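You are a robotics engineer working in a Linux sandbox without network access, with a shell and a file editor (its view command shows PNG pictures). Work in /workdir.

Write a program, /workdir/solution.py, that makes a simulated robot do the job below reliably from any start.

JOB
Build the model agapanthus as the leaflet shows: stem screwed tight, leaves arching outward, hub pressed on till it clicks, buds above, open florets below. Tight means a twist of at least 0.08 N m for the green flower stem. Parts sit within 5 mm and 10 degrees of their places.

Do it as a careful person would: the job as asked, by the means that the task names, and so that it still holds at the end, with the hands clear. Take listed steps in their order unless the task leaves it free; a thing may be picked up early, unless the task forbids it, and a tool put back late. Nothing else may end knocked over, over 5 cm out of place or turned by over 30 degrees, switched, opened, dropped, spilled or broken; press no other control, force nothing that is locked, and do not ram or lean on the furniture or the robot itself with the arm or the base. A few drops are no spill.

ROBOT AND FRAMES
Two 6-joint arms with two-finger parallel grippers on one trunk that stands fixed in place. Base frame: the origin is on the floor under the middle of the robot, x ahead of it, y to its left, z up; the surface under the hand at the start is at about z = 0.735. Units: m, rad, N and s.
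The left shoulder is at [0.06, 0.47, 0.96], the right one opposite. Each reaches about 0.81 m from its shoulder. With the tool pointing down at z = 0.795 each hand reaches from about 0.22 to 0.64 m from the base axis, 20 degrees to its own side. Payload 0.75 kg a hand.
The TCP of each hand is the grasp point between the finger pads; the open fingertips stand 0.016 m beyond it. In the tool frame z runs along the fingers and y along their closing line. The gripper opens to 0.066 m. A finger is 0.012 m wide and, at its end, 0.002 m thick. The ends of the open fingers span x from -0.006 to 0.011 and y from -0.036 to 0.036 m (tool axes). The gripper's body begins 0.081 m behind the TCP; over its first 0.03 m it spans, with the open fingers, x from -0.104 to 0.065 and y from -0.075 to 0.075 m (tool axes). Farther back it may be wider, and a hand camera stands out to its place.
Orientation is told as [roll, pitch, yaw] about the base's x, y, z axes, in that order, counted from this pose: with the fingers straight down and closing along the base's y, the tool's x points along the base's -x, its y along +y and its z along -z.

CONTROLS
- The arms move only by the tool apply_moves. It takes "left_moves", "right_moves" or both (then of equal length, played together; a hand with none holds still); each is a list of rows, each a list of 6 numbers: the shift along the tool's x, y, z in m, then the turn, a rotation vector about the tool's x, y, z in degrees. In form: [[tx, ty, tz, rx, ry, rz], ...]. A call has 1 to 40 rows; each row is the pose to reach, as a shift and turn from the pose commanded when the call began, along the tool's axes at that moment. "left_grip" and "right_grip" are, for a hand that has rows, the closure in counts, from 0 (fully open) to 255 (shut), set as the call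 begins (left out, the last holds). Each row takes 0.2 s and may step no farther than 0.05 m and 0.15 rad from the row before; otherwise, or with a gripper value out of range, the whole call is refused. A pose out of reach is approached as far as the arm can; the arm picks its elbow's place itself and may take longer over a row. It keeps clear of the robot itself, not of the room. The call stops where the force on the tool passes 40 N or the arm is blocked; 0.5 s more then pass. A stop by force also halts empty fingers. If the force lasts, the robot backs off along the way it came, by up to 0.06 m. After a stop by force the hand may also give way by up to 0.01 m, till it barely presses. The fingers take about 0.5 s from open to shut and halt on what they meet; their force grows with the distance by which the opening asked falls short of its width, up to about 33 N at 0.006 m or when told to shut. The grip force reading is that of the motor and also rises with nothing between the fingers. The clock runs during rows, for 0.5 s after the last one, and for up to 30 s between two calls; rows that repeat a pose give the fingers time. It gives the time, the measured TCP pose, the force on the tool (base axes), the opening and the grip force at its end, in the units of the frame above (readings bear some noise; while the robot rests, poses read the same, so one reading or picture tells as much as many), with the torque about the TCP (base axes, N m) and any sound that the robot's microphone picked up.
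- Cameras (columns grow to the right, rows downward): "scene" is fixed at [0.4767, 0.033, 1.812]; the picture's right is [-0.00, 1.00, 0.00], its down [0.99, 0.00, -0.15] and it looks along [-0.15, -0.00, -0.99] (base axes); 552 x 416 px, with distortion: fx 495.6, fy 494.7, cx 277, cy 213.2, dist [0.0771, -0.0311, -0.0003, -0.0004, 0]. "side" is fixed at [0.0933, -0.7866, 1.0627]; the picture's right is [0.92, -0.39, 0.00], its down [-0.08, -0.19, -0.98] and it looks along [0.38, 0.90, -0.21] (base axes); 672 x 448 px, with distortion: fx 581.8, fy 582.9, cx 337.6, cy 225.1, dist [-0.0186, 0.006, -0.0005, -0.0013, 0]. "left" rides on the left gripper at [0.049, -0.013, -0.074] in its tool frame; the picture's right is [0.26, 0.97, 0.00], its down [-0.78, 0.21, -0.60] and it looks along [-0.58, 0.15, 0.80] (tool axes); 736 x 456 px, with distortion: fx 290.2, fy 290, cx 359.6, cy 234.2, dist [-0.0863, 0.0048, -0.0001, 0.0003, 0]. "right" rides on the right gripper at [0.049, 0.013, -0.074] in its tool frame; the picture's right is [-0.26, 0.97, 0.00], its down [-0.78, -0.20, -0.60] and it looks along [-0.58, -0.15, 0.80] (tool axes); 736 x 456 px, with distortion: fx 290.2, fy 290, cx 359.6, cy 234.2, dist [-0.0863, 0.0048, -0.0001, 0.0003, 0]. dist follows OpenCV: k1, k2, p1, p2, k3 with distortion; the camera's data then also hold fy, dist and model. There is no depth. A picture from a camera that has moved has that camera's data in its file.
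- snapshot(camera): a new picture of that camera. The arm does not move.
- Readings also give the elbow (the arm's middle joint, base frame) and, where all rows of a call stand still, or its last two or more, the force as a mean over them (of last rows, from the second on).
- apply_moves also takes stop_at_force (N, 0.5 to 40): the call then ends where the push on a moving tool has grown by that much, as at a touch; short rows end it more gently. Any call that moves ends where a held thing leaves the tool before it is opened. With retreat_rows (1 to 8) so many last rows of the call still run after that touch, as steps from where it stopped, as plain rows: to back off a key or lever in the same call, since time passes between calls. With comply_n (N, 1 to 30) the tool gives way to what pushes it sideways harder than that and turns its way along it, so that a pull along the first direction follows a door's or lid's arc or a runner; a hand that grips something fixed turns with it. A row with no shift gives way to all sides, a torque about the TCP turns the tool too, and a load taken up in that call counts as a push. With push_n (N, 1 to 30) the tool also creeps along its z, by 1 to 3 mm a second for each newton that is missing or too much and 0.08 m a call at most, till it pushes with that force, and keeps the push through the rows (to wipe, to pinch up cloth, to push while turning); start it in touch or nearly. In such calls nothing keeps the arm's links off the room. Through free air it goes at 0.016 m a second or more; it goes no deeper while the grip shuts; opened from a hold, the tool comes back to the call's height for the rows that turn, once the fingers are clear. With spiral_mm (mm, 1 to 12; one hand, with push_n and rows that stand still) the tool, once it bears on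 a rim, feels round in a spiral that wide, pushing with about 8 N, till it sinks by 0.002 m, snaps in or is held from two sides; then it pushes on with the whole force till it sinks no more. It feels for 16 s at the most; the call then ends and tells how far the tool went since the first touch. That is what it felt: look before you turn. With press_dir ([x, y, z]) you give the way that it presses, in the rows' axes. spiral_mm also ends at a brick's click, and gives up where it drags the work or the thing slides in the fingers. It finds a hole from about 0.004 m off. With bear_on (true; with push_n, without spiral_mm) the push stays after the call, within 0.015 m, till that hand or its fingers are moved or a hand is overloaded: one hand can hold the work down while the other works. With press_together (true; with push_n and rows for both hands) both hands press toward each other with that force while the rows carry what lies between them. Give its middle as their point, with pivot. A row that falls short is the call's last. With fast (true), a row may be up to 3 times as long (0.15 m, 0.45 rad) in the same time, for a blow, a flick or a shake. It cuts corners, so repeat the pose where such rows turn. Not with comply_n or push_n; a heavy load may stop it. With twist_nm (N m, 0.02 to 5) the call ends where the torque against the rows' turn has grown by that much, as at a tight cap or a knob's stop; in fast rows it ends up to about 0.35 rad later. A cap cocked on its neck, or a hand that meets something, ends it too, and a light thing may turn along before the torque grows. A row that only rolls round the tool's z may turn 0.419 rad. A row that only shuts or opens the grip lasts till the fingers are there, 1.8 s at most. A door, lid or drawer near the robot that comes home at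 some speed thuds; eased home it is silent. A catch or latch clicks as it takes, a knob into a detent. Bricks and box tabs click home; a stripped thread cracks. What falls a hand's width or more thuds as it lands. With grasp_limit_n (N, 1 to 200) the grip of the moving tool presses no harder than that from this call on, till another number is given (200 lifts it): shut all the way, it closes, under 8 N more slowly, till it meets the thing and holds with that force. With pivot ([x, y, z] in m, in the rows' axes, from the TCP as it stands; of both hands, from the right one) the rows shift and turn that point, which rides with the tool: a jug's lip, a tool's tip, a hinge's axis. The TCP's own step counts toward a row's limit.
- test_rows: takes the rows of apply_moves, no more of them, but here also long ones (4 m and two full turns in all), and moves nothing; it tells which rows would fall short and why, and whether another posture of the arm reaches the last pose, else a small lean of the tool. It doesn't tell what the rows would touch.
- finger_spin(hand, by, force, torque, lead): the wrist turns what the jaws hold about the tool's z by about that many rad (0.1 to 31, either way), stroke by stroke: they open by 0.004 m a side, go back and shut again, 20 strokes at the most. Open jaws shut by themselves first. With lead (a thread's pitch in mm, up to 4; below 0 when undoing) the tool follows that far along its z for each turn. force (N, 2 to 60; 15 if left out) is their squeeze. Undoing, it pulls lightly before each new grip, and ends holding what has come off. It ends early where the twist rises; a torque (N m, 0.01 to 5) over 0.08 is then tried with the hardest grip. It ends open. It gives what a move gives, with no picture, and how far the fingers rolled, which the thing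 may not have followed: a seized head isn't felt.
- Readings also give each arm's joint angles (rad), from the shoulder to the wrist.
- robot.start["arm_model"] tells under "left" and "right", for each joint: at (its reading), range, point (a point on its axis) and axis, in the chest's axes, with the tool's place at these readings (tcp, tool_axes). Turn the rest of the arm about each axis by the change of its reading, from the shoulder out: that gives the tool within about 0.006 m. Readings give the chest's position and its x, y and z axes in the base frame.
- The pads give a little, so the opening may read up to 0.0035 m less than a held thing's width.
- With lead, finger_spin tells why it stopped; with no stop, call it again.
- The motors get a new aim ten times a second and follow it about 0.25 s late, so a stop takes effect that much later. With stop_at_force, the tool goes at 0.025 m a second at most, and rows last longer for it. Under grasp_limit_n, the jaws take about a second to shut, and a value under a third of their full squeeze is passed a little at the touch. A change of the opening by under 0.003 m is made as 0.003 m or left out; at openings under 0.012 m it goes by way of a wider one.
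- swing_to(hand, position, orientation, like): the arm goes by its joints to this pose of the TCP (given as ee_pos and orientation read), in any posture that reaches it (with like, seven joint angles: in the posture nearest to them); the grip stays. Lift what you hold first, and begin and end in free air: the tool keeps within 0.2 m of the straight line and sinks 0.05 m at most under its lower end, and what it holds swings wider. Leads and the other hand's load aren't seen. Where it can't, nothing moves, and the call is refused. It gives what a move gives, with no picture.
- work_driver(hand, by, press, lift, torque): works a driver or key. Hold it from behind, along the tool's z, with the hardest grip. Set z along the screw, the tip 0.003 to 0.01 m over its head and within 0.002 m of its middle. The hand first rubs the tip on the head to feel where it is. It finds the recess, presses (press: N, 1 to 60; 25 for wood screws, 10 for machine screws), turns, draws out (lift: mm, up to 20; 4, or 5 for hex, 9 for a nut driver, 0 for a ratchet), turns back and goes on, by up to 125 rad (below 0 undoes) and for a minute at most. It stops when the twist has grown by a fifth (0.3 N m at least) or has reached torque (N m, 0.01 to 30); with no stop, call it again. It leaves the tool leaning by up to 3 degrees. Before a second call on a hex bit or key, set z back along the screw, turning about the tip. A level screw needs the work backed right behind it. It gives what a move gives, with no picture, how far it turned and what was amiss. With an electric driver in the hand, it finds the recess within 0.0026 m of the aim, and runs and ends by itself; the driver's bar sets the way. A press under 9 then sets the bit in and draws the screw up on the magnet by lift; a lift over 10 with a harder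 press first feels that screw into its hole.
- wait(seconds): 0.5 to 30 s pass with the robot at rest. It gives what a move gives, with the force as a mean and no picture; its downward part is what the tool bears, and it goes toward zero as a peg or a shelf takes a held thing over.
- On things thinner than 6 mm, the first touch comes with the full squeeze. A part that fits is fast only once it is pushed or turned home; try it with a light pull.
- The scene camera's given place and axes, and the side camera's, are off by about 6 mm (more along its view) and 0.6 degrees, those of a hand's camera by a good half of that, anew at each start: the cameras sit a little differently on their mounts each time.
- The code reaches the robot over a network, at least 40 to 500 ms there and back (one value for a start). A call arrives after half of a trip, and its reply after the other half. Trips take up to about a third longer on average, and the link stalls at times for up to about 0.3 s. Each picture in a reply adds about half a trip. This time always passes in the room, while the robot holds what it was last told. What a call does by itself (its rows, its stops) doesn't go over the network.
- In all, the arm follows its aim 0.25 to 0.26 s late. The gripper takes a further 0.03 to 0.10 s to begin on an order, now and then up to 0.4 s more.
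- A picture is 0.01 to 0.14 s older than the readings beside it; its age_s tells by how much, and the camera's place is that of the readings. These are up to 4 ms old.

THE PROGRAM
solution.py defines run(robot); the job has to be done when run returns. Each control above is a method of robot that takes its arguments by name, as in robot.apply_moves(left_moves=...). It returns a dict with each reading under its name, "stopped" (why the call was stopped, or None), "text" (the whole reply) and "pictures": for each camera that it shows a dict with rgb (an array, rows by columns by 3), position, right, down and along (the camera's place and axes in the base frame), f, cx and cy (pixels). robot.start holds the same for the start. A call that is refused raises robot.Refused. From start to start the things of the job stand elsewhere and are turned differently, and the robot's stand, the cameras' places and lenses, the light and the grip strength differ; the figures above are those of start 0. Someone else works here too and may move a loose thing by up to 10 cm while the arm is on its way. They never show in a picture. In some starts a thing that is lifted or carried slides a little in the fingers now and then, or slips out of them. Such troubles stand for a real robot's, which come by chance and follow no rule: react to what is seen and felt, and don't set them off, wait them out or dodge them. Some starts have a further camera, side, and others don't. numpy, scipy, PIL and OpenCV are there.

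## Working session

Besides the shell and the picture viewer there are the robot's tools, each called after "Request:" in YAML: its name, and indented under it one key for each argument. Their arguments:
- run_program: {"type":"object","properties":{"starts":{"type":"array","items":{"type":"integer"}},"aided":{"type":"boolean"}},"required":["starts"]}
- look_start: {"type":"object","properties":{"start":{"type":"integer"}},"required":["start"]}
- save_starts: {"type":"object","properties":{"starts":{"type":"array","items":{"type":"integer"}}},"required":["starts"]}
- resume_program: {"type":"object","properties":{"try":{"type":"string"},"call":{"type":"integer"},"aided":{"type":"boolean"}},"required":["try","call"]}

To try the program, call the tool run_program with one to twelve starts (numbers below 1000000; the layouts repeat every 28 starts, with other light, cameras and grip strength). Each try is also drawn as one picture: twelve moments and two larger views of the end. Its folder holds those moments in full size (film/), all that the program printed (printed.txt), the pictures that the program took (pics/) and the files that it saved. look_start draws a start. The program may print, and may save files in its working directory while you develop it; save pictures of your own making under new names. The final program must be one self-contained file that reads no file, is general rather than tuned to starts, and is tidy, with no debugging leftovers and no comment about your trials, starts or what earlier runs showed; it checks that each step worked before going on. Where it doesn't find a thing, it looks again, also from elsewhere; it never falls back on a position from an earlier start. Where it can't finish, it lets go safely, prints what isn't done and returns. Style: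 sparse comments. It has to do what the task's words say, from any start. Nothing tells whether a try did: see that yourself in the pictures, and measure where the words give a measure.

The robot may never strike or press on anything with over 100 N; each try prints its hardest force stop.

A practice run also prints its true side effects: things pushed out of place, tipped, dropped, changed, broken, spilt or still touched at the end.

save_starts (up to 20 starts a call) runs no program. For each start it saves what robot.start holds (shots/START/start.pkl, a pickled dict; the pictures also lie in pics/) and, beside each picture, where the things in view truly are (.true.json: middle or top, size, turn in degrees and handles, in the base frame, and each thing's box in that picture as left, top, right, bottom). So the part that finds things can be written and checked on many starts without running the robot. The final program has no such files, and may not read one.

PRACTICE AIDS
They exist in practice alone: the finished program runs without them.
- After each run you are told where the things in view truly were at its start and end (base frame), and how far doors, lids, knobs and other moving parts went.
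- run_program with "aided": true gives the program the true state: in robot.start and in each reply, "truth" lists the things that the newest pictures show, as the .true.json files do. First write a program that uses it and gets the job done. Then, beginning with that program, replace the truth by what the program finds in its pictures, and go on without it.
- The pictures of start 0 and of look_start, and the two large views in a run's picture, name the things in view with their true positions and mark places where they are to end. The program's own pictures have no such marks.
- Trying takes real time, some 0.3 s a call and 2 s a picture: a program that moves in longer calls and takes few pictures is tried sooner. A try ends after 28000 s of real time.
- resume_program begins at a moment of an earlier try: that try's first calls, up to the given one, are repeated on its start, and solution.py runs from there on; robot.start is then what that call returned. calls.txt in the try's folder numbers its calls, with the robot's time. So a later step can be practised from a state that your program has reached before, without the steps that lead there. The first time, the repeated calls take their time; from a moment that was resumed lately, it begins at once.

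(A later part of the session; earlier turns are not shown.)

```bash
cd /workdir && cat src/10_geom.py src/25_parts.py src/40_plan.py src/45_grips.py
```

```text
"""Builds the model agapanthus: stem, leaves, hub, buds and florets, in the leaflet's order."""
import itertools
from collections import namedtuple
from contextlib import contextmanager, suppress
from functools import cached_property

import cv2
import numpy as np
from scipy import ndimage, sparse
from scipy.sparse.csgraph import connected_components
from scipy.spatial import ConvexHull, cKDTree
from scipy.spatial.transform import Rotation

norm = np.linalg.norm
EX, EY, EZ = np.eye(3)
TABLE = 0.735


# ---------------------------------------------------------------- geometry

def unit(v):
    v = np.asarray(v, float)
    return v / (norm(v, axis=-1, keepdims=True) + 1e-12)


def rot(v):
    return Rotation.from_rotvec(v).as_matrix()


def rotvec(R):
    return Rotation.from_matrix(R).as_rotvec()


def axis_rot(k, a):
    a = np.asarray(a, float)
    i, j = (k + 1) % 3, (k + 2) % 3
    R = np.zeros(a.shape + (3, 3))
    R[..., k, k] = 1
    R[..., i, i] = R[..., j, j] = np.cos(a)
    R[..., j, i] = np.sin(a)
    R[..., i, j] = -R[..., j, i]
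    return R


def pose(R=np.eye(3), p=(0, 0, 0)):
    R, p = np.asarray(R, float), np.asarray(p, float)
    T = np.zeros(np.broadcast_shapes(R.shape[:-2], p.shape[:-1]) + (4, 4))
    T[..., :3, :3], T[..., :3, 3], T[..., 3, 3] = R, p, 1
    return T


def shift(p):
    return pose(p=p)


def spin(a, k=2):
    return pose(axis_rot(k, a))


def flipped(M):
    return np.swapaxes(M, -1, -2)


def inv(T):
    R = flipped(T[..., :3, :3])
    return pose(R, -(R @ T[..., :3, 3:])[..., 0])


def carry(T, X):
    """Points X, given in the frame or frames T, in the frame that T is given in."""
    X = np.asarray(X, float)
    if X.ndim == 1:
        return T[..., :3, :3] @ X + T[..., :3, 3]
    return X @ flipped(T[..., :3, :3]) + T[..., None, :3, 3]


def nudged(T, twist):
    """T turned about its own origin and shifted, both along the outer axes."""
    return pose(rot(twist[..., :3]) @ T[:3, :3], T[:3, 3] + twist[..., 3:])


def twist_to(A, B):
    return np.concatenate([rotvec(B[..., :3, :3] @ flipped(A[..., :3, :3])), B[..., :3, 3] - A[..., :3, 3]], -1)


def skew(v):
    S = np.zeros(v.shape[:-1] + (3, 3))
    S[..., 0, 1], S[..., 0, 2], S[..., 1, 2] = -v[..., 2], v[..., 1], -v[..., 0]
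    return S - flipped(S)


def angle(a, b):
    return np.arccos(np.clip(np.sum(unit(a) * unit(b), -1), -1, 1))


def wrap(a, period=2 * np.pi):
    return (a + period / 2) % period - period / 2


def frame(z, x):
    z = unit(z)
    y = unit(np.cross(z, x))
    return np.stack([np.cross(y, z), y, np.broadcast_to(z, y.shape)], -1)


def heading(T):
    return np.arctan2(T[1, 0], T[0, 0])


def grid(*axes):
    return np.stack(np.meshgrid(*axes, indexing='ij'), -1).reshape(-1, len(axes))


def spread_out(points, count):
    """Numbers of points that lie far apart, beginning with the first."""
    chosen, distance = [0], np.inf
    while len(chosen) < min(count, len(points)):
        distance = np.minimum(distance, norm(points - points[chosen[-1]], axis=1))
        chosen.append(distance.argmax())
    return chosen


# -------------------------------------------------------------- kinematics

HANDS = ('left', 'right')
SIDE = {'left': -1.0, 'right': 1.0}
OTHER = {'left': 'right', 'right': 'left'}
UPPER_ARM, CRANK, FOREARM, HAND = 0.30585, 0.19596, 0.3, 0.1998
Q_LOW = np.array([-3.054, -1.815, 0.035, -3.054, -1.832, -3.054])
Q_HIGH = np.array([3.054, 1.221, 3.106, 3.054, 2.199, 3.054])
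DOWN = np.diag([-1.0, 1.0, -1.0])
FLANGE = np.array([[0, 0, 1.0], [0, 1, 0], [-1, 0, 0]])


def shoulder(hand):
    return np.array([0.06, -0.47 * SIDE[hand], 0.96])


def chain(hand, q):
    """Tool pose, elbow and wrist at the joint angles q."""
    s = SIDE[hand]
    waist = axis_rot(2, s * q[..., 0])
    elbow = shoulder(hand) + UPPER_ARM * (waist @ axis_rot(1, q[..., 1] + CRANK))[..., 2]
    fore = waist @ axis_rot(1, q[..., 1] + q[..., 2] - np.pi / 2)
    wrist = elbow + FOREARM * fore[..., 0]
    R = fore @ axis_rot(0, s * q[..., 3]) @ axis_rot(1, q[..., 4]) @ axis_rot(0, s * q[..., 5]) @ FLANGE
    return pose(R, wrist + HAND * R[..., 2]), elbow, wrist


def fk(hand, q):
    return chain(hand, q)[0]


def ik(hand, T, bend=1.0):
    """Joint angles for the tool poses T with the wrist bent to the side `bend`, and the arm's stretch."""
    s = SIDE[hand]
    w = T[..., :3, 3] - HAND * T[..., :3, 2] - shoulder(hand)
    level, stretch = np.hypot(w[..., 0], w[..., 1]), norm(w, axis=-1)
    waist = np.arctan2(w[..., 1], w[..., 0])
    lift = np.arccos(np.clip((UPPER_ARM ** 2 + stretch ** 2 - FOREARM ** 2) / (2 * UPPER_ARM * stretch), -1, 1))
    fold = np.arccos(np.clip((stretch ** 2 - UPPER_ARM ** 2 - FOREARM ** 2) / (2 * UPPER_ARM * FOREARM), -1, 1))
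    q1, q2 = np.arctan2(level, w[..., 2]) - lift - CRANK, fold + CRANK
    M = flipped(axis_rot(2, waist) @ axis_rot(1, q1 + q2 - np.pi / 2)) @ T[..., :3, :3] @ FLANGE.T
    q3 = np.arctan2(bend * M[..., 1, 0], -bend * M[..., 2, 0])
    q4 = bend * np.arccos(np.clip(M[..., 0, 0], -1, 1))
    q5 = np.arctan2(bend * M[..., 0, 1], bend * M[..., 0, 2])
    return np.stack([s * waist, q1, q2, s * q3, q4, s * q5], -1), stretch


def jacobian(hand, q):
    return twist_to(fk(hand, q), fk(hand, q + 1e-5 * np.eye(6))).T / 1e-5


def sharpened(hand, q, T):
    """The coarse joint readings q, improved by the finer reading T of the tool's pose."""
    w = np.repeat([0.7, 5.0], 3)
    J = jacobian(hand, q) * w[:, None]
    return q + np.linalg.solve(J.T @ J + np.eye(6), J.T @ (w * twist_to(fk(hand, q), T)))


def read_pose(reply, hand):
    return pose(Rotation.from_euler('xyz', reply[hand + '_orientation']).as_matrix() @ DOWN, reply[hand + '_ee_pos'])


def read_joints(reply, hand):
    return sharpened(hand, np.delete(reply[hand + '_joint angles'], 2), read_pose(reply, hand))


def given_pose(picture):
    axes = np.array([picture['right'], picture['down'], picture['along']], float).T
    return pose(Rotation.from_matrix(axes).as_matrix(), picture['position'])


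class Calibration:
    """How an arm differs from its readings: joint zeros, the seat of its base and that of its camera."""
    SPREAD = np.r_[0.015, 0.01, 0.01, 0.06, 0.03, 0.08, [0.002] * 3, [0.004] * 3, [0.008] * 3, [0.004] * 3]

    def __init__(self, hand, mount):
        self.hand, self.given_mount = hand, mount
        self.set(np.zeros(18))

    def set(self, errors):
        self.errors = errors
        self.zeros = errors[:6]
        seat = shift(shoulder(self.hand))
        self.base = nudged(seat, errors[6:12]) @ inv(seat)
        self.mount = nudged(self.given_mount, errors[12:])

    def tool(self, q):
        return self.base @ fk(self.hand, q + self.zeros)

    def camera(self, q):
        return self.tool(q) @ self.mount

    def joints(self, T, bend=1.0):
        q, stretch = ik(self.hand, inv(self.base) @ T, bend)
        return wrap(q - self.zeros), stretch

    def camera_slopes(self, qs):
        errors, T = self.errors, self.camera(qs)
        slopes = []
        for step in 1e-5 * np.eye(18):
            self.set(errors + step)
            slopes.append(twist_to(T, self.camera(qs)) / 1e-5)
        self.set(errors)
        return np.stack(slopes, -1)


# ------------------------------------------------------- the kit and the robot

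class Kind:
    """A sort of thing. Its origin is the middle of its foot, and z points up its axis."""

    def __init__(self, name, *bodies, grain=0.003, round=False, centre=None):
        self.name, self.round = name, round
        self.mesh = Mesh(*bodies, grain=grain)
        self.centre = self.mesh.middle if centre is None else np.array(centre) / 1000

    @property
    def hue(self):
        return list(self.mesh.probes)[-1]

    @cached_property
    def hull(self):
        return ConvexHull(self.mesh.triangles.reshape(-1, 3))

    def lowest(self, T):
        return carry(T, self.hull.points[self.hull.vertices])[..., 2].min(-1)

    @cached_property
    def rests(self):
        """Poses in which it could lie on the plane z = 0."""
        faces = np.unique(self.hull.equations.round(4), axis=0)
        height = -(faces[:, :3] @ self.centre + faces[:, 3])
        below = self.centre + height[:, None] * faces[:, :3]
        faces = faces[(below @ faces[:, :3].T + faces[:, 3]).max(1) < 0.001]
        return pose(flipped(frame(-faces[:, :3], [0.9, 0.3, 0.2])), -faces[:, 3:] * EZ)


class Thing:
    """A thing with its pose: in the room, or in the tool frame of the hand that holds it."""
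    riders = ()

    def __init__(self, kind, T, holder=None):
        self.kind, self.mesh, self.T, self.holder = kind, kind.mesh, T, holder

    def seen_in(self, view):
        return view.stations[self.holder].tool @ self.T if self.holder else self.T

    def move(self, T, apart=()):
        for rider in self.riders:
            if rider not in apart:
                rider.move(T @ inv(self.T) @ rider.T, apart)
        self.T = T

    @property
    def stack(self):
        """It and all that is built onto it."""
        return [self] + [thing for rider in self.riders for thing in rider.stack]

    @property
    def centre(self):
        return carry(self.T, self.kind.centre)


def socket(tilt, turn):
    return shift(0.0275 * EZ) @ spin(np.radians(turn)) @ spin(np.radians(tilt), 1)


BUD_TUBES = [socket(0, 0)] + [socket(32, 36 + 72 * k) for k in range(5)]
FLORET_TUBES = [socket(62, 72 * k) for k in range(5)]
SLOTS = [spin(k * np.pi / 2) @ shift([0.032, 0, 0.0394]) for k in range(4)]
BOARD_HOLES = shift(np.delete(grid((-70, 0, 70), (-97.5, -32.5, 32.5, 97.5), (4,)), 8, 0) / 1000)
RACK_SLOTS = shift(grid((-75, -25, 25, 75), (0,), (3.7,)) / 1000) @ spin(-np.pi / 2)
RACK_PEGS = shift(grid((55, -55), (58,), (3.8,)) / 1000)
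LEAN = np.radians(15)

BENCH = Kind('bench', block(-350, 145, -484, 484, -20, 0, 'grey'), block(0, 4, -210, 210, 0, 300, 'grey', spin(LEAN, 1)),
             block(160, 162, -600, 600, 0, 480), block(15, 160, -560, 560, 485, 700), grain=0.012)
BOARD = Kind('bud board', block(-95, 95, -125, 125, 0, 24.6, 'wood'), grain=0.005)
RACK = Kind('leaf rack', block(-100, 100, -89.3, 15.4, 0, 23, 'wood'), block(-100, 100, 14.4, 85, 0, 3.5, 'wood'),
            *[lathe([(2.8, 0), (2.8, 10)], None, peg, 6) for peg in RACK_PEGS], grain=0.005)
PLINTH = Kind('plinth', block(-55, 55, -55, 55, 0, 23.3, 'grey'), block(-50, 50, -50, 50, 23.3, 39.4, 'grey'),
              lathe([(2.94, 38.4), (2.94, 49.1), (1.94, 51.6)], 'grey'),
              *[block(-1.95, 1.95, -7.6, 7.6, 0, 0.01, 'hole', slot) for slot in SLOTS], grain=0.004)
STEM = Kind('stem', lathe([(12.4, 0), (12.4, 13.4)], 'green'), lathe([(6.6, 12.4), (6.6, 134.5)], 'green', sides=16),
            lathe([(3.9, 133.5), (3.9, 142.4), (2.5, 145.2)], 'green'), round=True, centre=(0, 0, 58))
LEAF = Kind('leaf', strap([(0, 0, 14, 2.85), (0, 20.9, 15, 2.85), (0.3, 39.3, 18, 2.7), (5.7, 59.1, 20, 2.5),
                           (16.9, 76.6, 20, 2.3), (34, 88.3, 18.1, 2.1), (53.2, 92, 13.1, 1.9), (70.7, 87.7, 2.5, 1.7)]),
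            centre=(13, 0, 53))
HUB = Kind('hub', lathe([(7.3, 0), (7.3, 22.5)], 'green'),
           lathe([(13 * np.sin(a), 27.5 - 13 * np.cos(a)) for a in np.linspace(0.4, 2.2, 6)], 'green', sides=16),
           *[lathe([(4.6, 9), (4.6, 27), (3.7, 27), (2.5, 22), (0.1, 15)], 'green', T) for T in BUD_TUBES + FLORET_TUBES],
           centre=(0, 0, 31))
BUD = Kind('bud', lathe([(1.4, 0), (2.2, 2.5), (2.2, 40.6)], 'green'),
           lathe([(2.27, 37.6), (3.5, 44), (5.7, 52), (6.8, 60), (6.9, 67), (5.5, 73), (2.85, 76.5), (1.2, 77.5)], 'purple'),
           round=True, centre=(0, 0, 55))
FLORET = Kind('floret', lathe([(1.4, 0), (2.25, 2.5), (2.25, 39.8)], 'green'),
              lathe([(2.1, 37.8), (3.5, 40.8), (5.6, 46), (6.2, 53), (6.2, 60)], 'blue'),
              lathe([(7.5, 59), (11, 68), (18, 75)], 'ragged blue'), round=True, centre=(0, 0, 48))


def finger(*rings, tone=None, side=1, opening=0.0):
    return loft([(oblong(*ring) + EY * opening / 2) * [1, side, 1] for ring in rings], tone)


PAD = np.array([0.003, 0, 0.01])
TIP, KNUCKLE = np.array([-1.45, 8.5, -0.1, 1.55, 15.2]), np.array([-19.2, 17.9, 4.9, 23.3, -33])
FINGER_ROOT = ((-20, 19, 4, 24, -31), (-24, 23, 4.5, 29, -37), (-28, 27, 5, 30, -47), (-24, 24, 6, 31, -75))
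FINGERS = {side: Mesh(finger(TIP + [-1, 1, -0.2, 1, 1], *FINGER_ROOT, side=side), grain=0.005) for side in (1, -1)}
PALM = Mesh(block(-36, 29, -78, 78, -100, -76), block(29, 63, -27, 27, -90, -76), block(-114, -40, -25, 25, -135, -96),
            block(-40, 22, -27, 27, -132, -100), grain=0.008)
LINKS = [Mesh(block(-a, a, -a, a, -20, 1000 * length + b), grain=0.012)
         for a, b, length in ((36, 30, UPPER_ARM), (28, 20, FOREARM), (27, -130, HAND))]
FINGER_BALLS = packed(finger(*[TIP + share * (KNUCKLE - TIP) for share in (0, 0.08, 0.18, 0.32, 0.5, 0.72, 1)],
                             *FINGER_ROOT[2:])[0])
PALM_BALLS = np.concatenate([packed(body[0], 0.02) for body in PALM.bodies])


def hand_meshes(tool, opening):
    return [(mesh, tool @ shift(side * EY * opening / 2)) for side, mesh in FINGERS.items()] + [(PALM, tool)]


def arm_meshes(hand, q, tool, opening):
    """The (mesh, pose) pairs of an arm, fingers first."""
    joints = np.array([shoulder(hand), *chain(hand, q)[1:], tool[:3, 3]])
    links = pose(frame(np.diff(joints, axis=0), [0.01, 0.02, 1]), joints[:3])
    return [*hand_meshes(tool, opening), *zip(LINKS, links)]


def cloud_of(meshes):
    return np.concatenate([carry(T, mesh.skin) for mesh, T in meshes])


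def hand_balls(opening):
    one = FINGER_BALLS + [0, opening / 2, 0, 0]
    return np.r_[one, one * [1, -1, 1, 1], PALM_BALLS, grid((0,), (0,), (-0.15, -0.175, -0.2), (0.037,))]


def load_balls(kind, T):
    points = kind.mesh.skin[np.unique(np.rint(kind.mesh.skin / 0.008), axis=0, return_index=True)[1]]
    return np.c_[carry(T, points), np.full(len(points), 0.002)]


# ---------------------------------------------------- clearance and routes

STAND = Mesh(block(-100, 195, -620, 620, 760, 840), *[block(-40, 150, y - 85, y + 85, 840, 985) for y in (-470, 470)], grain=0.015)
LEVERS = np.array([0.6, 0.6, 0.45, 0.2, 0.22, 0.12])
HORIZON = 0.03


class Failure(Exception):
    """A step didn't work out."""


class Blocked(Failure):
    """There is no free way."""


class Lost(Failure):
    def __init__(self, thing):
        super().__init__('the %s is not where it should be' % thing.kind.name)
        self.thing = thing


def comfort(q, stretch):
    """How far postures are from the arm's limits: positive if usable, 1 if well inside."""
    limits = np.minimum(q - Q_LOW, Q_HIGH - q).min(-1)
    return np.min([(limits - 0.1) / 0.25, (0.595 - stretch) / 0.03, (stretch - 0.22) / 0.05,
                   (q[..., 4] - 0.25) / 0.3, (1.85 - q[..., 4]) / 0.1, np.ones_like(stretch)], 0)


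def distance(a, b):
    return norm((a - b) * LEVERS, axis=-1)


class Room:
    """Clouds of points that an arm has to keep clear of."""

    def __init__(self, clouds, floor=TABLE):
        self.tree = cKDTree(np.concatenate([STAND.skin, *clouds]), 32, balanced_tree=False)
        self.floor = floor

    def gaps(self, centres, radii):
        gaps = np.minimum(centres[..., 2] - self.floor - radii, HORIZON)
        for group in (radii <= 0.016, radii > 0.016):
            if group.any():
                near = self.tree.query(centres[..., group, :], distance_upper_bound=HORIZON + radii[group].max())[0]
                gaps[..., group] = np.minimum(gaps[..., group], near - radii[group])
        return gaps

    def clearance(self, T, balls):
        return self.gaps(carry(T, balls[:, :3]), balls[:, 3]).min(-1)

    def arm_clearance(self, calibration, q, balls):
        tool, elbow, wrist = chain(calibration.hand, q + calibration.zeros)
        forearm = wrist[..., None, :] + np.linspace(0, 0.8, 6)[:, None] * (elbow - wrist)[..., None, :]
        return np.minimum(self.clearance(calibration.base @ tool, balls), self.gaps(forearm, np.full(6, 0.042)).min(-1))


class Route:
    """The search for an arm's way between two postures. The farther from both, the more clearance it keeps."""

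    def __init__(self, room, calibration, ends, balls):
        self.room, self.calibration, self.ends, self.balls = room, calibration, np.array(ends), balls
        self.at_ends, self.tools, self.margin = self.gaps(self.ends), calibration.tool(self.ends), 0.018

    def gaps(self, q):
        return self.room.arm_clearance(self.calibration, q, self.balls)

    @staticmethod
    def leg(a, b):
        return np.linspace(a, b, 2 + int(np.abs((b - a) * LEVERS).sum() / 0.014))[1:]

    def advance(self, a, b):
        """The posture b if the straight way to it is free, else one well before the obstacle."""
        way = self.leg(a, b)
        for first in range(0, len(way), 16):
            q = way[first:first + 16]
            away = norm(self.calibration.tool(q)[:, None, :3, 3] - self.tools[:, :3, 3], axis=2)
            blocked = self.gaps(q) < np.minimum((self.at_ends - 0.003 + 8 * self.margin * away).min(1), self.margin)
            if blocked.any():
                return np.r_[[a], way][int(0.6 * (first + blocked.argmax()))]
        return b

    def beside(self, q, rng):
        """A posture drawn back and up from q, or one anywhere around it."""
        T = shift(rng.random(3) ** 2 * [-0.06, 0, 0.2]) @ self.calibration.tool(q) @ shift(-0.1 * rng.random() * EZ)
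        drawn, stretch = self.calibration.joints(T)
        if stretch > 0.6 or rng.random() < 0.4:
            drawn = q + rng.random() * (0.12 * rng.normal(size=6) / LEVERS - [0, 0.3, 0, 0, 0, 0])
        return np.clip(drawn, [-1, -1.2, 0.5, -3, 0.2, -3], [2, 1.15, 2.6, 3, 1.85, 3])

    def corners(self, rng):
        """Grows ways from both ends till they meet."""
        trees = [[[end]] for end in self.ends]

        def grow(tree, q):
            way = min(tree, key=lambda way: distance(way[-1], q))
            tree.append(way + [self.advance(way[-1], q)])
            return tree[-1][-1]

        for attempt in range(240):
            self.margin = 0.018 if attempt < 80 else 0.008
            own, other = trees[attempt % 2], trees[1 - attempt % 2]
            q = grow(own, self.beside(own[rng.integers(len(own))][-1], rng)) if attempt else own[0][0]
            if grow(other, q) is q:
                return trees[0][-1] + trees[1][-1][-2::-1]
        raise Blocked('no free way for the %s arm' % self.calibration.hand)

    def path(self, rng):
        corners, legs = self.corners(rng), []
        while len(corners) > 1:
            far = next((k for k in range(len(corners) - 1, 1, -1) if self.advance(corners[0], corners[k]) is corners[k]), 1)
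            legs.append(self.leg(corners[0], corners[far]))
            corners = corners[far:]
        return np.concatenate(legs)


def viewpoints(calibration, targets, distances, rng, count=1500, lowest=0.15):
    """Postures that show one of the targets in the free part of the hand's picture, and their cameras' poses."""
    height, turn = rng.uniform(lowest, 1, count), rng.uniform(0, 2 * np.pi, count)
    back = np.c_[np.sqrt(1 - height[:, None] ** 2) * np.c_[np.cos(turn), np.sin(turn)], height]
    eye = rng.choice(np.atleast_2d(targets), count) + rng.uniform(*distances, (count, 1)) * back
    sight = np.c_[rng.uniform(-0.3, 0.3, count), rng.uniform(-0.45, -0.25, count), np.ones(count)]
    camera = pose(frame(-back, rng.normal(size=(count, 3))) @ flipped(frame(sight, EX)), eye)
    q, stretch = calibration.joints(camera @ inv(calibration.mount))
    usable = comfort(q, stretch) > 0
    return q[usable], camera[usable]


# ------------------------------------------------------------------- grips

Grip = namedtuple('Grip', 'tool width opening force dislike inserts')
BACKS = np.array([0.036, 0.016, 0])
APPROACH = shift(-np.outer(BACKS, EZ))
HOVER = 0.016
GENTLY = 4


def pinches(at, width, leans, turns=(0,), dislike=0.0, play=10, force=200, within=np.eye(4), inserts=True):
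    """Grips on a point of a part (mm), with the fingers leaning from its axis and turned about it (degrees).

    A positive lean puts the hand's camera on the side of the part's foot.
    """
    point = within @ shift(np.array(at) / 1000)
    return [Grip(point @ spin(np.radians(turn)) @ spin(np.radians(lean), 1) @ spin(np.pi, 0) @ shift(-PAD),
                 width / 1000, (width + play) / 1000, force, dislike, inserts) for lean in leans for turn in turns]


def on_blade(outward, height, slope):
    return shift(np.array([outward, 0, height]) / 1000) @ spin(np.radians(slope), 1)


GRIPS = {
    STEM: (pinches((0, 0, 120), 13.2, (0,)) + pinches((0, 0, 110), 13.2, (30, 50, 70, 90), dislike=0.3)
           + pinches((0, 0, 60), 13.2, (50, 70, 90), dislike=0.3)
           + pinches((0, 0, 55), 13.2, (-125, -90, -55, 110, 130), dislike=0.5, inserts=False)),
    LEAF: (pinches((0, 0, 32), 2.8, (55, 65, 80, 95), (90, 270))
           + pinches((2, 0, 46), 18.7, (20, 35, 50, 65), (0,), 0.3, force=GENTLY)
           + pinches((5.7, 0, 59), 20, (0, 15, 30, 45), (0, 180), 0.6, force=GENTLY)
           + pinches((17, 0, 76.6), 20, (0, 15, 30), (0, 180), 1.2, force=GENTLY)
           + pinches((0, 0, 0), 2.4, (55, 75, 95), (90, 270), 0.8, within=on_blade(11.3, 67.9, 33))
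           + pinches((0, 0, 0), 2.2, (-90, 60, 90, 120), (90, 270), 0.5, within=on_blade(25.5, 82.5, 56), inserts=False)
           + pinches((0, 0, 28), 2.8, (-120, -90, -60, 120), (90, 270), 0.5, inserts=False)),
    HUB: ([grip for tube in FLORET_TUBES for grip in pinches((0, 0, 24), 9.2, (-25, -10, 10, 30, 50), play=8, within=tube)]
          + pinches((0, 0, 6), 14.6, (110, 140, 180), range(0, 360, 36), 0.5, inserts=False)),
    BUD: (pinches((0, 0, 32), 4.4, (45, 55, 65, 80, 95)) + pinches((0, 0, 63), 13.7, (0, 25, 50, 75), dislike=0.8, force=15)
          + pinches((0, 0, 63), 13.7, (-120, -90, -60, 100, 125), dislike=0.8, force=15, inserts=False)),
    FLORET: (pinches((0, 0, 30), 4.5, (55, 65, 80, 95, 110), dislike=0.2, play=9)
             + pinches((0, 0, 51), 12.2, (80, 95, 110), dislike=0.6, force=15, play=9)
             + pinches((0, 0, 51), 12.2, (-130, -105, -80, 130), dislike=0.6, force=15, play=9, inserts=False)
             + pinches((0, 0, 30), 4.5, (-130, -95, -60, 130), dislike=0.6, play=9, inserts=False)
             + pinches((0, 0, 10), 4.5, (90, 135), dislike=1.0, play=9, inserts=False)),
}
STUD = pinches((0, 0, 48), 5.9, (0, 15, 30, 45), range(0, 360, 15))
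SHAFT = GRIPS[STEM][:1]
COLLAR = pinches((0, 0, 9), 24.8, (45, 55, 65), force=24)
CROWN = [grip for lean in (0, 10, 20) for grip in pinches((0, 0, 60), 0, (lean,), range(0, 360, 30), lean / 20, play=0)]
SQUEEZED_LEAF = Mesh(*[(corners * [1, 0.94, 1], faces, tone) for corners, faces, tone in LEAF.mesh.bodies])


def effort(calibration, poses):
    """The joint angles for short runs of tool poses, and how awkward each run is."""
    q, stretch = calibration.joints(poses)
    ease = comfort(q, stretch).min(-1)
    usable = (ease > 0) & (np.ptp(q, axis=-2).max(-1) < 0.9)
    return q, np.where(usable, (1 - ease) ** 2 + 0.1 * np.abs(q[..., 0, 3::2]).sum(-1), np.inf)


def tightness(gaps):
    return np.where(gaps > 0, 3 * ramp(gaps, 0.009, 0) ** 2, np.inf)


def turned(T, kind):
    """All poses that look the same as the poses T."""
    turns = spin(np.radians(np.arange(0, 360, 10 if kind.round else 360)))
    return (np.reshape(T, (-1, 1, 4, 4)) @ turns).reshape(-1, 4, 4)


class Visit:
    """The best way for a hand to come up to a part in one of some poses, and to shift it from there along `ways`."""

    def __init__(self, arm, room, grip, parts, ways):
        at = (parts @ grip.tool)[:, None]
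        q, costs = effort(arm.calibration, np.concatenate([at @ APPROACH, shift(ways) @ at], 1))
        balls, checked = hand_balls(grip.opening), np.isinf(costs)
        while not checked[costs.argmin()]:
            some = [n for n in np.argsort(costs) if not checked[n]][:4]
            gaps = room.clearance(at[some, 0], balls)
            if (gaps > 0).any():
                gaps[gaps > 0] = room.arm_clearance(arm.calibration, q[some][gaps > 0], balls).min(-1)
            costs[some] += tightness(gaps)
            checked[some] = True
        self.arm, self.choice = arm, costs.argmin()
        self.cost, self.postures = costs.min(), q[self.choice]
        self.grip = grip._replace(tool=inv(parts[0]) @ at[self.choice, 0])
```

```bash
cd /workdir && cat src/50_motion.py src/55_survey.py
```

```text
# ------------------------------------------------------------------ motion

OPEN = 0.0659
STIFFNESS = np.array([43.0, 265, 227, 78, 37, 10.4])


class Arm:
    """One arm. Its joints sag and stick, so what it is told (its aim) is kept apart from where it is (q)."""
    SAG = np.array([0, 45, 18, 78, 40, 0]) / 1000
    STICKING = np.array([2.5, 8.5, 8, 3, 5, 4.5]) / 1000
    STICKING_UNDER_LOAD = np.array([0, 19, 0, 0, 0, 0]) / 1000
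    LEAST_TURN = np.array([0.7, 2, 2, 2, 2, 2]) / 1000

    def __init__(self, body, hand):
        self.body, self.hand, self.calibration = body, hand, body.rig.arms[hand]
        self.q = self.aim = self.opening = self.force = self.torque = self.load = self.hold = None
        self.aim_known = False
        self.bias, self.correction = np.zeros(6), np.eye(4)

    @property
    def other(self):
        return self.body.arms[OTHER[self.hand]]

    @property
    def tool(self):
        return self.correction @ self.calibration.tool(self.q)

    def joints(self, T):
        return self.calibration.joints(inv(self.correction) @ T)

    def balls(self, opening=None):
        balls = hand_balls(self.opening if opening is None else opening)
        return balls if self.load is None else np.r_[balls, load_balls(self.load.kind, self.load.T)]

    def meshes(self, q):
        return arm_meshes(self.hand, q + self.calibration.zeros, self.calibration.tool(q), self.opening)

    def cloud(self, q=None):
        """Points on the arm and its load, as it stands or at the joint angles q."""
        q = self.q if q is None else q
        return cloud_of(self.meshes(q) + ([(self.load.mesh, self.calibration.tool(q) @ self.load.T)] if self.load else []))

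    def lag(self, q, way):
        """How far beyond their aim the joints come to rest after turning in the directions `way`."""
        tool, elbow, wrist = chain(self.hand, q[..., None, :] + 1e-5 * np.eye(7, 6))
        height = 0.35 * elbow[..., 2] + 0.55 * wrist[..., 2] + 0.45 * tool[..., 2, 3]
        load = (height[..., 6:] - height[..., :6]) / 1e-5
        return self.bias + self.SAG * load - (self.STICKING + self.STICKING_UNDER_LOAD * np.abs(load)) * way

    def lose_aim(self):
        self.aim, self.aim_known = self.q - np.clip(0, self.lag(self.q, 1), self.lag(self.q, -1)), False

    def send(self, aims, **options):
        """Runs through joint aims, with further rows where they lie too far apart."""
        aims = np.r_[[self.aim], aims]
        while True:
            poses = fk(self.hand, aims)
            steps = twist_to(poses[:-1], poses[1:])
            long = np.nonzero((norm(steps[:, :3], axis=1) > 0.148) | (norm(steps[:, 3:], axis=1) > 0.049))[0]
            if not len(long):
                break
            aims = np.insert(aims, long + 1, (aims[long] + aims[long + 1]) / 2, 0)
        for first in range(1, len(aims), 40):
            rows = twist_to(np.eye(4), inv(poses[first - 1]) @ poses[first:first + 40])
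            options[self.hand + '_moves'] = np.c_[rows[:, 3:], np.degrees(rows[:, :3])].tolist()
            reply = self.body.call('apply_moves', **options)
            self.aim = aims[first:first + 40][-1]
            trouble = reply['stopped'] or next((reply[key] for key in reply if 'out of reach' in key), None)
            if trouble:
                self.lose_aim()
                raise Failure('the %s arm stopped: %s' % (self.hand, trouble))

    def regain_aim(self):
        T = fk(self.hand, self.aim)
        self.body.call('swing_to', hand=self.hand, position=T[:3, 3].tolist(), like=np.insert(self.aim, 2, 0).tolist(),
                       orientation=Rotation.from_matrix(T[:3, :3] @ DOWN).as_euler('xyz').tolist())
        self.aim_known = True

    def travel(self, goal, room):
        """Goes to the joint angles `goal` by a free way, the more slowly the closer things are."""
        route = Route(room, self.calibration, (self.q, goal), self.balls())
        path = route.path(self.body.rng)
        gaps, poses = route.gaps(path), fk(self.hand, np.r_[[self.q], path])
        steps = twist_to(poses[:-1], poses[1:])
        pace = np.clip(gaps / HORIZON, 0.25, 1) ** 1.3
        rows = np.r_[0, np.cumsum(np.maximum(norm(steps[:, :3], axis=1) / 0.13, norm(steps[:, 3:], axis=1) / 0.04) / pace)]
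        marks = np.linspace(0, rows[-1], 2 + int(rows[-1]))
        marks = np.r_[marks[:-1], marks[-1] - marks[1] * np.array([0.4, 0.1, 0])]
        path = np.stack([np.interp(marks, rows, joint) for joint in np.r_[[self.q], path].T], 1)
        aims = path[1:] - self.lag(path[1:], np.tanh(np.diff(path, axis=0) / np.diff(marks)[:, None].clip(1e-6) / 0.002))
        if not self.aim_known:
            freest = np.interp(marks[1:], rows[1:], gaps).argmax()
            self.send(aims[:freest + 1])
            self.regain_aim()
            aims = aims[freest:]
        self.send(np.r_[aims, aims[-1:], [goal - self.lag(goal, 0)]])
        self.bias, self.correction = np.zeros(6), np.eye(4)

    def drive(self, path, learning=0.0, force=(0, 0, 0), point=PAD, **options):
        """Follows a short joint path, while a point of the tool pushes with a force."""
        torques = jacobian(self.hand, self.q + self.calibration.zeros).T @ np.r_[np.cross(self.tool[:3, :3] @ point, force), force]
        way = np.clip(np.diff(np.r_[[self.q], path], axis=0) * len(path) / self.LEAST_TURN, -1, 1)
        self.send(path - self.lag(path, way) + torques / STIFFNESS, **options)
        self.bias = np.clip(self.bias + learning * np.clip(self.q - path[-1], -0.006, 0.006), -0.012, 0.012)

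    def step(self, goal, stride=0.0025, **manner):
        """Moves the tool straight to a pose nearby."""
        twist = twist_to(self.tool, goal)
        count = 1 + int(max(norm(twist[3:]), 0.08 * norm(twist[:3])) / stride)
        path = self.joints(nudged(self.tool, np.linspace(0, 1, count + 1)[1:, None] * twist))[0]
        self.drive(self.q + wrap(path - self.q), **manner)

    def turns_for(self, moves, point, joints):
        """Small turns of some of the joints that shift a point of the tool."""
        J = jacobian(self.hand, self.q + self.calibration.zeros)
        J = np.r_[0.03 * J[:3], J[3:] - skew(self.tool[:3, :3] @ point) @ J[:3]] * joints
        return moves @ np.linalg.pinv(J)[:, 3:].T

    def nudge(self, move, point=PAD, learning=0.3):
        """Shifts a point of the tool by a few millimetres without the shoulder, which sticks the most."""
        goal = self.q + self.turns_for(move, point, [1, 0, 1, 1, 1, 1])
        self.drive(np.linspace(self.q, goal, 2 + int(norm(move) / 0.0025))[1:], learning)

    def roll(self, by, centre, **manner):
        """Turns the upright hand about its pads, which stay over a centre."""
        path = self.q + np.linspace(0, SIDE[self.hand] * by, 2 + int(abs(by) / 0.14))[1:, None] * np.eye(6)[5]
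        misses = centre - carry(self.correction @ self.calibration.tool(path), PAD)
        self.drive(path + self.turns_for(misses * [1, 1, 0], PAD, [1, 0, 0, 1, 1, 0]), **manner)

    def drag(self, move):
        """Slides a heavy thing over the table, taking up a part of its weight; returns how far it came."""
        start, pull, length = self.tool, 1.0, norm(move)
        for _ in range(60):
            done = (self.tool[:3, 3] - start[:3, 3]) @ unit(move)
            if done > length - 0.004:
                break
            ahead = min(0.012, length - done)
            self.step(shift((done + ahead) * unit(move)) @ start, 0.004, force=pull * unit(move) + 5 * EZ)
            made = (self.tool[:3, 3] - start[:3, 3]) @ unit(move) - done
            pull = np.clip(pull + 0.7 * np.clip(1 - made / ahead, -1, 1), 0, 10)
        self.step(self.tool)
        return (self.tool[:3, 3] - start[:3, 3]) * [1, 1, 0]

    def reach(self, goal, tolerance=0.001, point=PAD, tries=8, stride=0.0025):
        """Brings a point of the tool to where the pose `goal` puts it; returns how far off it stays."""
        for _ in range(tries):
            miss = carry(goal, point) - carry(self.tool, point)
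            if norm(miss) > 0.0045 or norm(twist_to(self.tool, goal)[:3]) > 0.04:
                self.step(goal, stride, learning=0.15)
            elif norm(miss) > tolerance:
                self.nudge(0.8 * miss, point)
        return norm(carry(goal, point) - carry(self.tool, point))

    def grip(self, opening, **options):
        counts = int(np.clip(round(255 * (1 - opening / OPEN)), 0, 255))
        if abs(opening - self.opening) > 0.001 or not opening:
            self.send([self.aim], **{self.hand + '_grip': counts}, **options)


class Body:
    """The robot: its arms, its cameras and its microphone."""

    def __init__(self, robot):
        self.robot, self.rng = robot, np.random.default_rng(0)
        pictures = robot.start['pictures']
        self.mounts = {hand: inv(read_pose(robot.start, hand)) @ given_pose(pictures[hand]) for hand in HANDS}
        self.rig = Rig(self.mounts)
        self.arms = {hand: Arm(self, hand) for hand in HANDS}
        self.fixed = {name: Station((0.012, 0.008), given_pose(pictures[name])) for name in pictures if name not in HANDS}
        self.sounds = []
        self.read(robot.start)
        for arm in self.arms.values():
            arm.lose_aim()

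    def read(self, reply):
        for hand, arm in self.arms.items():
            arm.q, arm.opening = read_joints(reply, hand), reply[hand + '_opening']
            arm.force, arm.torque = np.array(reply[hand + '_force']), np.array(reply[hand + '_ft_torque'])
        self.sounds += filter(None, [reply.get('heard')])

    def call(self, control, **arguments):
        try:
            reply = getattr(self.robot, control)(**arguments)
        except self.robot.Refused as refusal:
            raise Failure('%s was refused: %s' % (control, refusal)) from None
        if 'left_ee_pos' in reply:
            self.read(reply)
        return reply

    def look(self, *cameras):
        pictures = {name: self.call('snapshot', camera=name)['pictures'][name] for name in cameras}
        stations = dict(self.fixed)
        for hand, arm in self.arms.items():
            if hand in pictures:
                arm.q = sharpened(hand, arm.q, given_pose(pictures[hand]) @ inv(self.mounts[hand]))
            stations[hand] = Station((0.0015, 0.0005), calibration=arm.calibration, q=arm.q)
        openings = {hand: arm.opening for hand, arm in self.arms.items()}
        return [View(picture, name, stations, openings) for name, picture in pictures.items()]


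# ------------------------------------------------------------------ survey

KIT = {BOARD: 1, RACK: 1, PLINTH: 1, STEM: 1, LEAF: 4, BUD: 6, HUB: 1, FLORET: 5}
STANDS = (BOARD, RACK, PLINTH)
HOMES = {STEM: (RACK, RACK_PEGS), LEAF: (RACK, RACK_SLOTS), BUD: (BOARD, BOARD_HOLES)}
PARKED = np.array([-0.15, -0.35, 1.75, 0, 1.35, 0])
PARKED_WITH_LOAD = np.array([0.45, 0.2, 1.35, 0, 1.35, 0])


class Workplace:
    """What is known about the things on the table, and the looking that keeps it up to date."""

    def __init__(self, body):
        self.body, self.rig, self.arms, self.rng = body, body.rig, body.arms, body.rng
        self.things, self.lost = [], []

    def all(self, kind):
        return [thing for thing in self.things if thing.kind is kind]

    def one(self, kind):
        if not self.all(kind):
            raise Failure('the %s was not found' % kind.name)
        return self.all(kind)[0]

    def missing(self):
        return [kind for kind, count in KIT.items() if len(self.all(kind)) < count]

    def forget(self, thing):
        self.things = [other for other in self.things if other not in thing.stack]
        self.lost.append(thing)

    def add(self, found):
        """Takes note of a thing, which may be one that was lost."""
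        thing = min((thing for thing in self.lost if thing.kind is found.kind), key=lambda t: norm(t.centre - found.centre), default=found)
        if thing is not found:
            self.lost.remove(thing)
            turn = heading(thing.T) - heading(found.T)
            thing.move(found.T @ spin(turn - wrap(turn, np.pi / 2)) if thing.kind is PLINTH else found.T)
        self.things += thing.stack

    def room(self, arm=None, without=(), more=()):
        """The obstacles; for an arm, with the other arm among them. What is unknown is given a wide berth."""
        clouds = [carry(thing.T, thing.mesh.skin) for thing in self.things if not thing.holder and thing not in without]
        if arm is not None:
            clouds.append(arm.other.cloud())
        if not self.all(BENCH):
            clouds.append(grid((0.58,), np.arange(-0.7, 0.7, 0.015), np.arange(TABLE, 1.6, 0.015)))
        floor = TABLE
        if not (self.all(PLINTH) and self.all(RACK)):
            floor = max([TABLE + 0.17] + [cloud_of(standing(thing.stack))[:, 2].max() for thing in self.lost])
        return Room(clouds + list(more), floor)

    def park(self, arm):
        goal = PARKED_WITH_LOAD if arm.load else PARKED
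        if distance(arm.q, goal) > 0.03:
            arm.travel(goal, self.room(arm))

    def go(self, arm, postures):
        """Brings an arm to the first of some postures; the other arm gives way if it is near any of them."""
        postures = np.atleast_2d(postures)
        if Room([arm.other.cloud()], 0).arm_clearance(arm.calibration, postures, arm.balls()).min() < 0.012:
            self.park(arm.other)
        try:
            arm.travel(postures[0], self.room(arm))
        except Blocked:
            self.park(arm.other)
            arm.travel(postures[0], self.room(arm))

    def aim_camera(self, arm, points, distances, lowest, dislike, room, blockers):
        """Brings an arm's camera to where it sees some points. `dislike` rates the directions that it could look from."""
        middle = points.mean(0)
        q, cameras = viewpoints(arm.calibration, middle, distances, self.rng, 3000, lowest)
        sight = carry(inv(arm.calibration.camera(arm.q)), middle)
        if abs(sight[0]) < 0.4 * sight[2] and abs(sight[1] / sight[2] + 0.3) < 0.2:
            q, cameras = np.r_[q, [arm.q]], np.r_[cameras, [arm.calibration.camera(arm.q)]]
        rays, way = cameras[:, :3, 3] - middle, distance(q, arm.q)
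        costs = 6 * norm(rays, axis=1) + dislike(unit(rays)) + 0.5 * way + 0.2 * (way > 0)
        some = np.argsort(costs + 9 * (arm.calibration.tool(q)[:, 2, 3] < TABLE + 0.08) * bool(self.missing()))[:250]
        some = some[room.arm_clearance(arm.calibration, q[some], hand_balls(OPEN)) > 0.022][:60]
        if not len(some):
            raise Blocked('the %s hand finds no place to look from' % arm.hand)
        unseen = np.array([hidden(cameras[k, :3, 3], points, blockers).mean() for k in some])
        goal = q[some[np.argmin(costs[some] + 4 * unseen)]]
        if distance(goal, arm.q) > 0:
            self.go(arm, goal)
        arm.grip(OPEN)

    def peek(self, arm, target, distances, lowest, others=()):
        """A picture of the target from another side than some other camera poses; none if it can't be had."""
        sides = np.array([T[:3, 3] for T in others if norm(T[:3, 3] - target) < distances[1] + 0.03] + [target - EZ]) - target
        points = target + grid((-0.015, 0.015), (-0.015, 0.015), (0.01,))
        try:
            self.aim_camera(arm, points, distances, lowest, lambda rays: 2 * ramp(angle(rays[:, None], sides).min(1), 0.8, 0),
                            self.room(arm), standing(self.things) + arm.other.meshes(arm.other.q))
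        except Blocked:
            return []
        return self.body.look(arm.hand)

    def close_ups(self, target, count, earlier=(), distances=(0.2, 0.32), lowest=0.45):
        views = []
        for arm in sorted(self.arms.values(), key=lambda arm: norm(shoulder(arm.hand) - target)):
            for _ in range(0 if arm.load else count - len(views)):
                views += self.peek(arm, target, distances, lowest, [view.T for view in (*earlier, *views)])
        return views

    def tour(self, arm, targets, distances, count, lowest):
        """Pictures of the targets from postures that differ widely."""
        room = self.room(arm)
        q, _ = viewpoints(arm.calibration, targets, distances, self.rng, 4000, lowest)
        q = q[(np.abs(q[:, 3]) < 1.7) & (np.abs(q[:, 5]) < 2.3)][:300]
        q = q[room.arm_clearance(arm.calibration, q, arm.balls()) >= HORIZON - 1e-3]
        stops, views = list(q[spread_out(q * [3, 3, 3, 1, 2, 0.7], count)]) if len(q) else [], []
        while stops:
            with suppress(Failure):
                arm.travel(stops.pop(np.argmin(distance(np.array(stops), arm.q))), room)
                views += self.body.look(arm.hand)
        return views

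    def calibrate(self):
        """Learns the arms' errors from pictures of the leaflet and the table; returns those pictures."""
        views, untied = [], set(HANDS)
        for arm in self.arms.values():
            self.park(arm)
        for _ in range(3):
            for hand, arm in self.arms.items():
                tour = self.tour(arm, [0.62, 0.05, TABLE + 0.1], (0.24, 0.45), 8, 0.3)
                if hand in untied and any(fit_mount(self.rig, view) for view in sorted(tour, key=backlight, reverse=True)):
                    untied.remove(hand)
                views += tour
                for x, y in ((0.45, 0.08), (0.58, 0.4), (0.35, 0.38)):
                    views += self.peek(arm, np.array([x, 0.07 - SIDE[hand] * y, TABLE]), (0.28, 0.36), 0.8, [arm.calibration.camera(arm.q)])
                self.park(arm)
            for view in views:
                view.refresh()
            landmarks = Landmarks(views)
            fitting = landmarks.adjust(self.rig)
            if all(sum(n >= 25 for n, view in zip(fitting, views) if view.name == hand) >= 6 for hand in HANDS):
                bench = find_bench(landmarks.points)
                if bench and not untied:
                    self.rig.keep()
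                    self.things.append(bench)
                    return views
        raise Failure('the arms could not be calibrated')

    def confirm(self, thing, views, least):
        """Whether the views show a thing about where it was; if so, its pose is brought up to date."""
        before = thing.T
        if settle(self.rig, thing, views, self.things, STANDING if thing.kind in STANDS else LOOSE, (10, 5, 3, 2)) > least:
            return True
        thing.move(before)
        return False

    def search(self, views):
        """Adds whatever is missing and shows in the views."""
        for ghost in [Thing(thing.kind, thing.T) for thing in self.lost]:
            if self.confirm(ghost, views, 0.6) and plausible(ghost, self.things):
                self.add(ghost)
        for kind in STANDS:
            if kind in self.missing() and (stand := find_stand(self.rig, kind, views, self.things)):
                self.add(stand)
        if not self.all(PLINTH):
            return
        for kind, (home, places) in HOMES.items():
            if kind in self.missing() and self.all(home):
                for part in find_at(self.rig, kind, self.one(home).T @ places, views, self.things)[:KIT[kind] - len(self.all(kind))]:
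                    self.add(part)
        for kind in (FLORET, BUD, HUB, STEM, LEAF):
            while kind in self.missing() and (part := find_part(self.rig, kind, views, self.things, self.rng)):
                self.add(part)

    def leads(self, views):
        """Places worth a closer look: odd patches of colour, where things went missing, and what the views leave out."""
        colours = Colours(views, self.things)
        for hue in dict.fromkeys(kind.hue for kind in self.missing() if kind not in STANDS and self.all(PLINTH)):
            yield from itertools.islice(colours.seeds(hue), 3)
        for thing in self.lost:
            yield np.r_[thing.centre[:2], TABLE + 0.01]
        spots = grid(np.arange(-0.34, 0.145, 0.02), np.arange(-0.47, 0.48, 0.02), (0.012,))
        spots = carry(self.one(BENCH).T, spots[(spots[:, 0] < -0.01) | (np.abs(spots[:, 1]) > 0.22)])
        stands = standing(thing for thing in self.things if thing.kind in STANDS)
        spots[hidden(np.array([0.45, 0, 9]), spots, stands), 2] += 0.035
        seen = sum(view.at(view.free, view.project(spots)) * ~hidden(view.T[:3, 3], spots, standing(self.things))
                   * (norm(spots - view.T[:3, 3], axis=1) < 0.42) for view in views)
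        blind = spots[seen <= seen.min() + 1]
        yield from blind[np.argsort(-cKDTree(blind).query_ball_point(blind, 0.09, return_length=True))]

    def hunt(self, views):
        """Looks from ever new places for what is missing."""
        visited = [np.zeros(3)]
        self.search(views)
        while self.missing() and len(visited) < 14:
            visited.append(next((lead for lead in self.leads(views) if norm(visited - lead, axis=1).min() > 0.05), visited[-1]))
            distances = (0.32, 0.45) if set(STANDS) & set(self.missing()) else (0.2, 0.32)
            views = views + self.close_ups(visited[-1], 2, views, distances)
            self.search(views)

    def review(self, doubted=()):
        """Looks again at everything around things that are lost or in doubt, and then for what is missing."""
        for arm in self.arms.values():
            with suppress(Blocked):
                self.park(arm)
        views, spots = self.body.look(*self.body.fixed), []
        for thing in [*doubted, *self.lost]:
            if all(norm(thing.centre[:2] - spot) > 0.1 for spot in spots):
                spots.append(thing.centre[:2])
                views += self.close_ups(np.r_[spots[-1], TABLE + 0.03], 3, distances=(0.3, 0.42), lowest=0.65)
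        riders = [rider for thing in self.things for rider in thing.riders]
        for thing in self.things[1:]:
            if not thing.holder and thing not in riders and any(norm(thing.centre[:2] - spot) < 0.15 for spot in spots):
                if not self.confirm(thing, views, 0.5):
                    self.forget(thing)
        self.hunt(views)

    def survey(self):
        views = self.calibrate() + self.body.look(*self.body.fixed)
        fit(self.rig, {self.one(BENCH): STANDING * [1, 1, 0.05, 0.3, 3, 1]}, views[::-2], [], (24, 12, 6, 4))
        self.things += filter(None, (find_stand(self.rig, kind, views, self.things) for kind in STANDS))
        fit(self.rig, dict.fromkeys(self.things[1:], STANDING), views, self.things, (4, 2), learn=True)
        self.rig.keep()
        for view in views:
            view.refresh()
        self.hunt(views)
```

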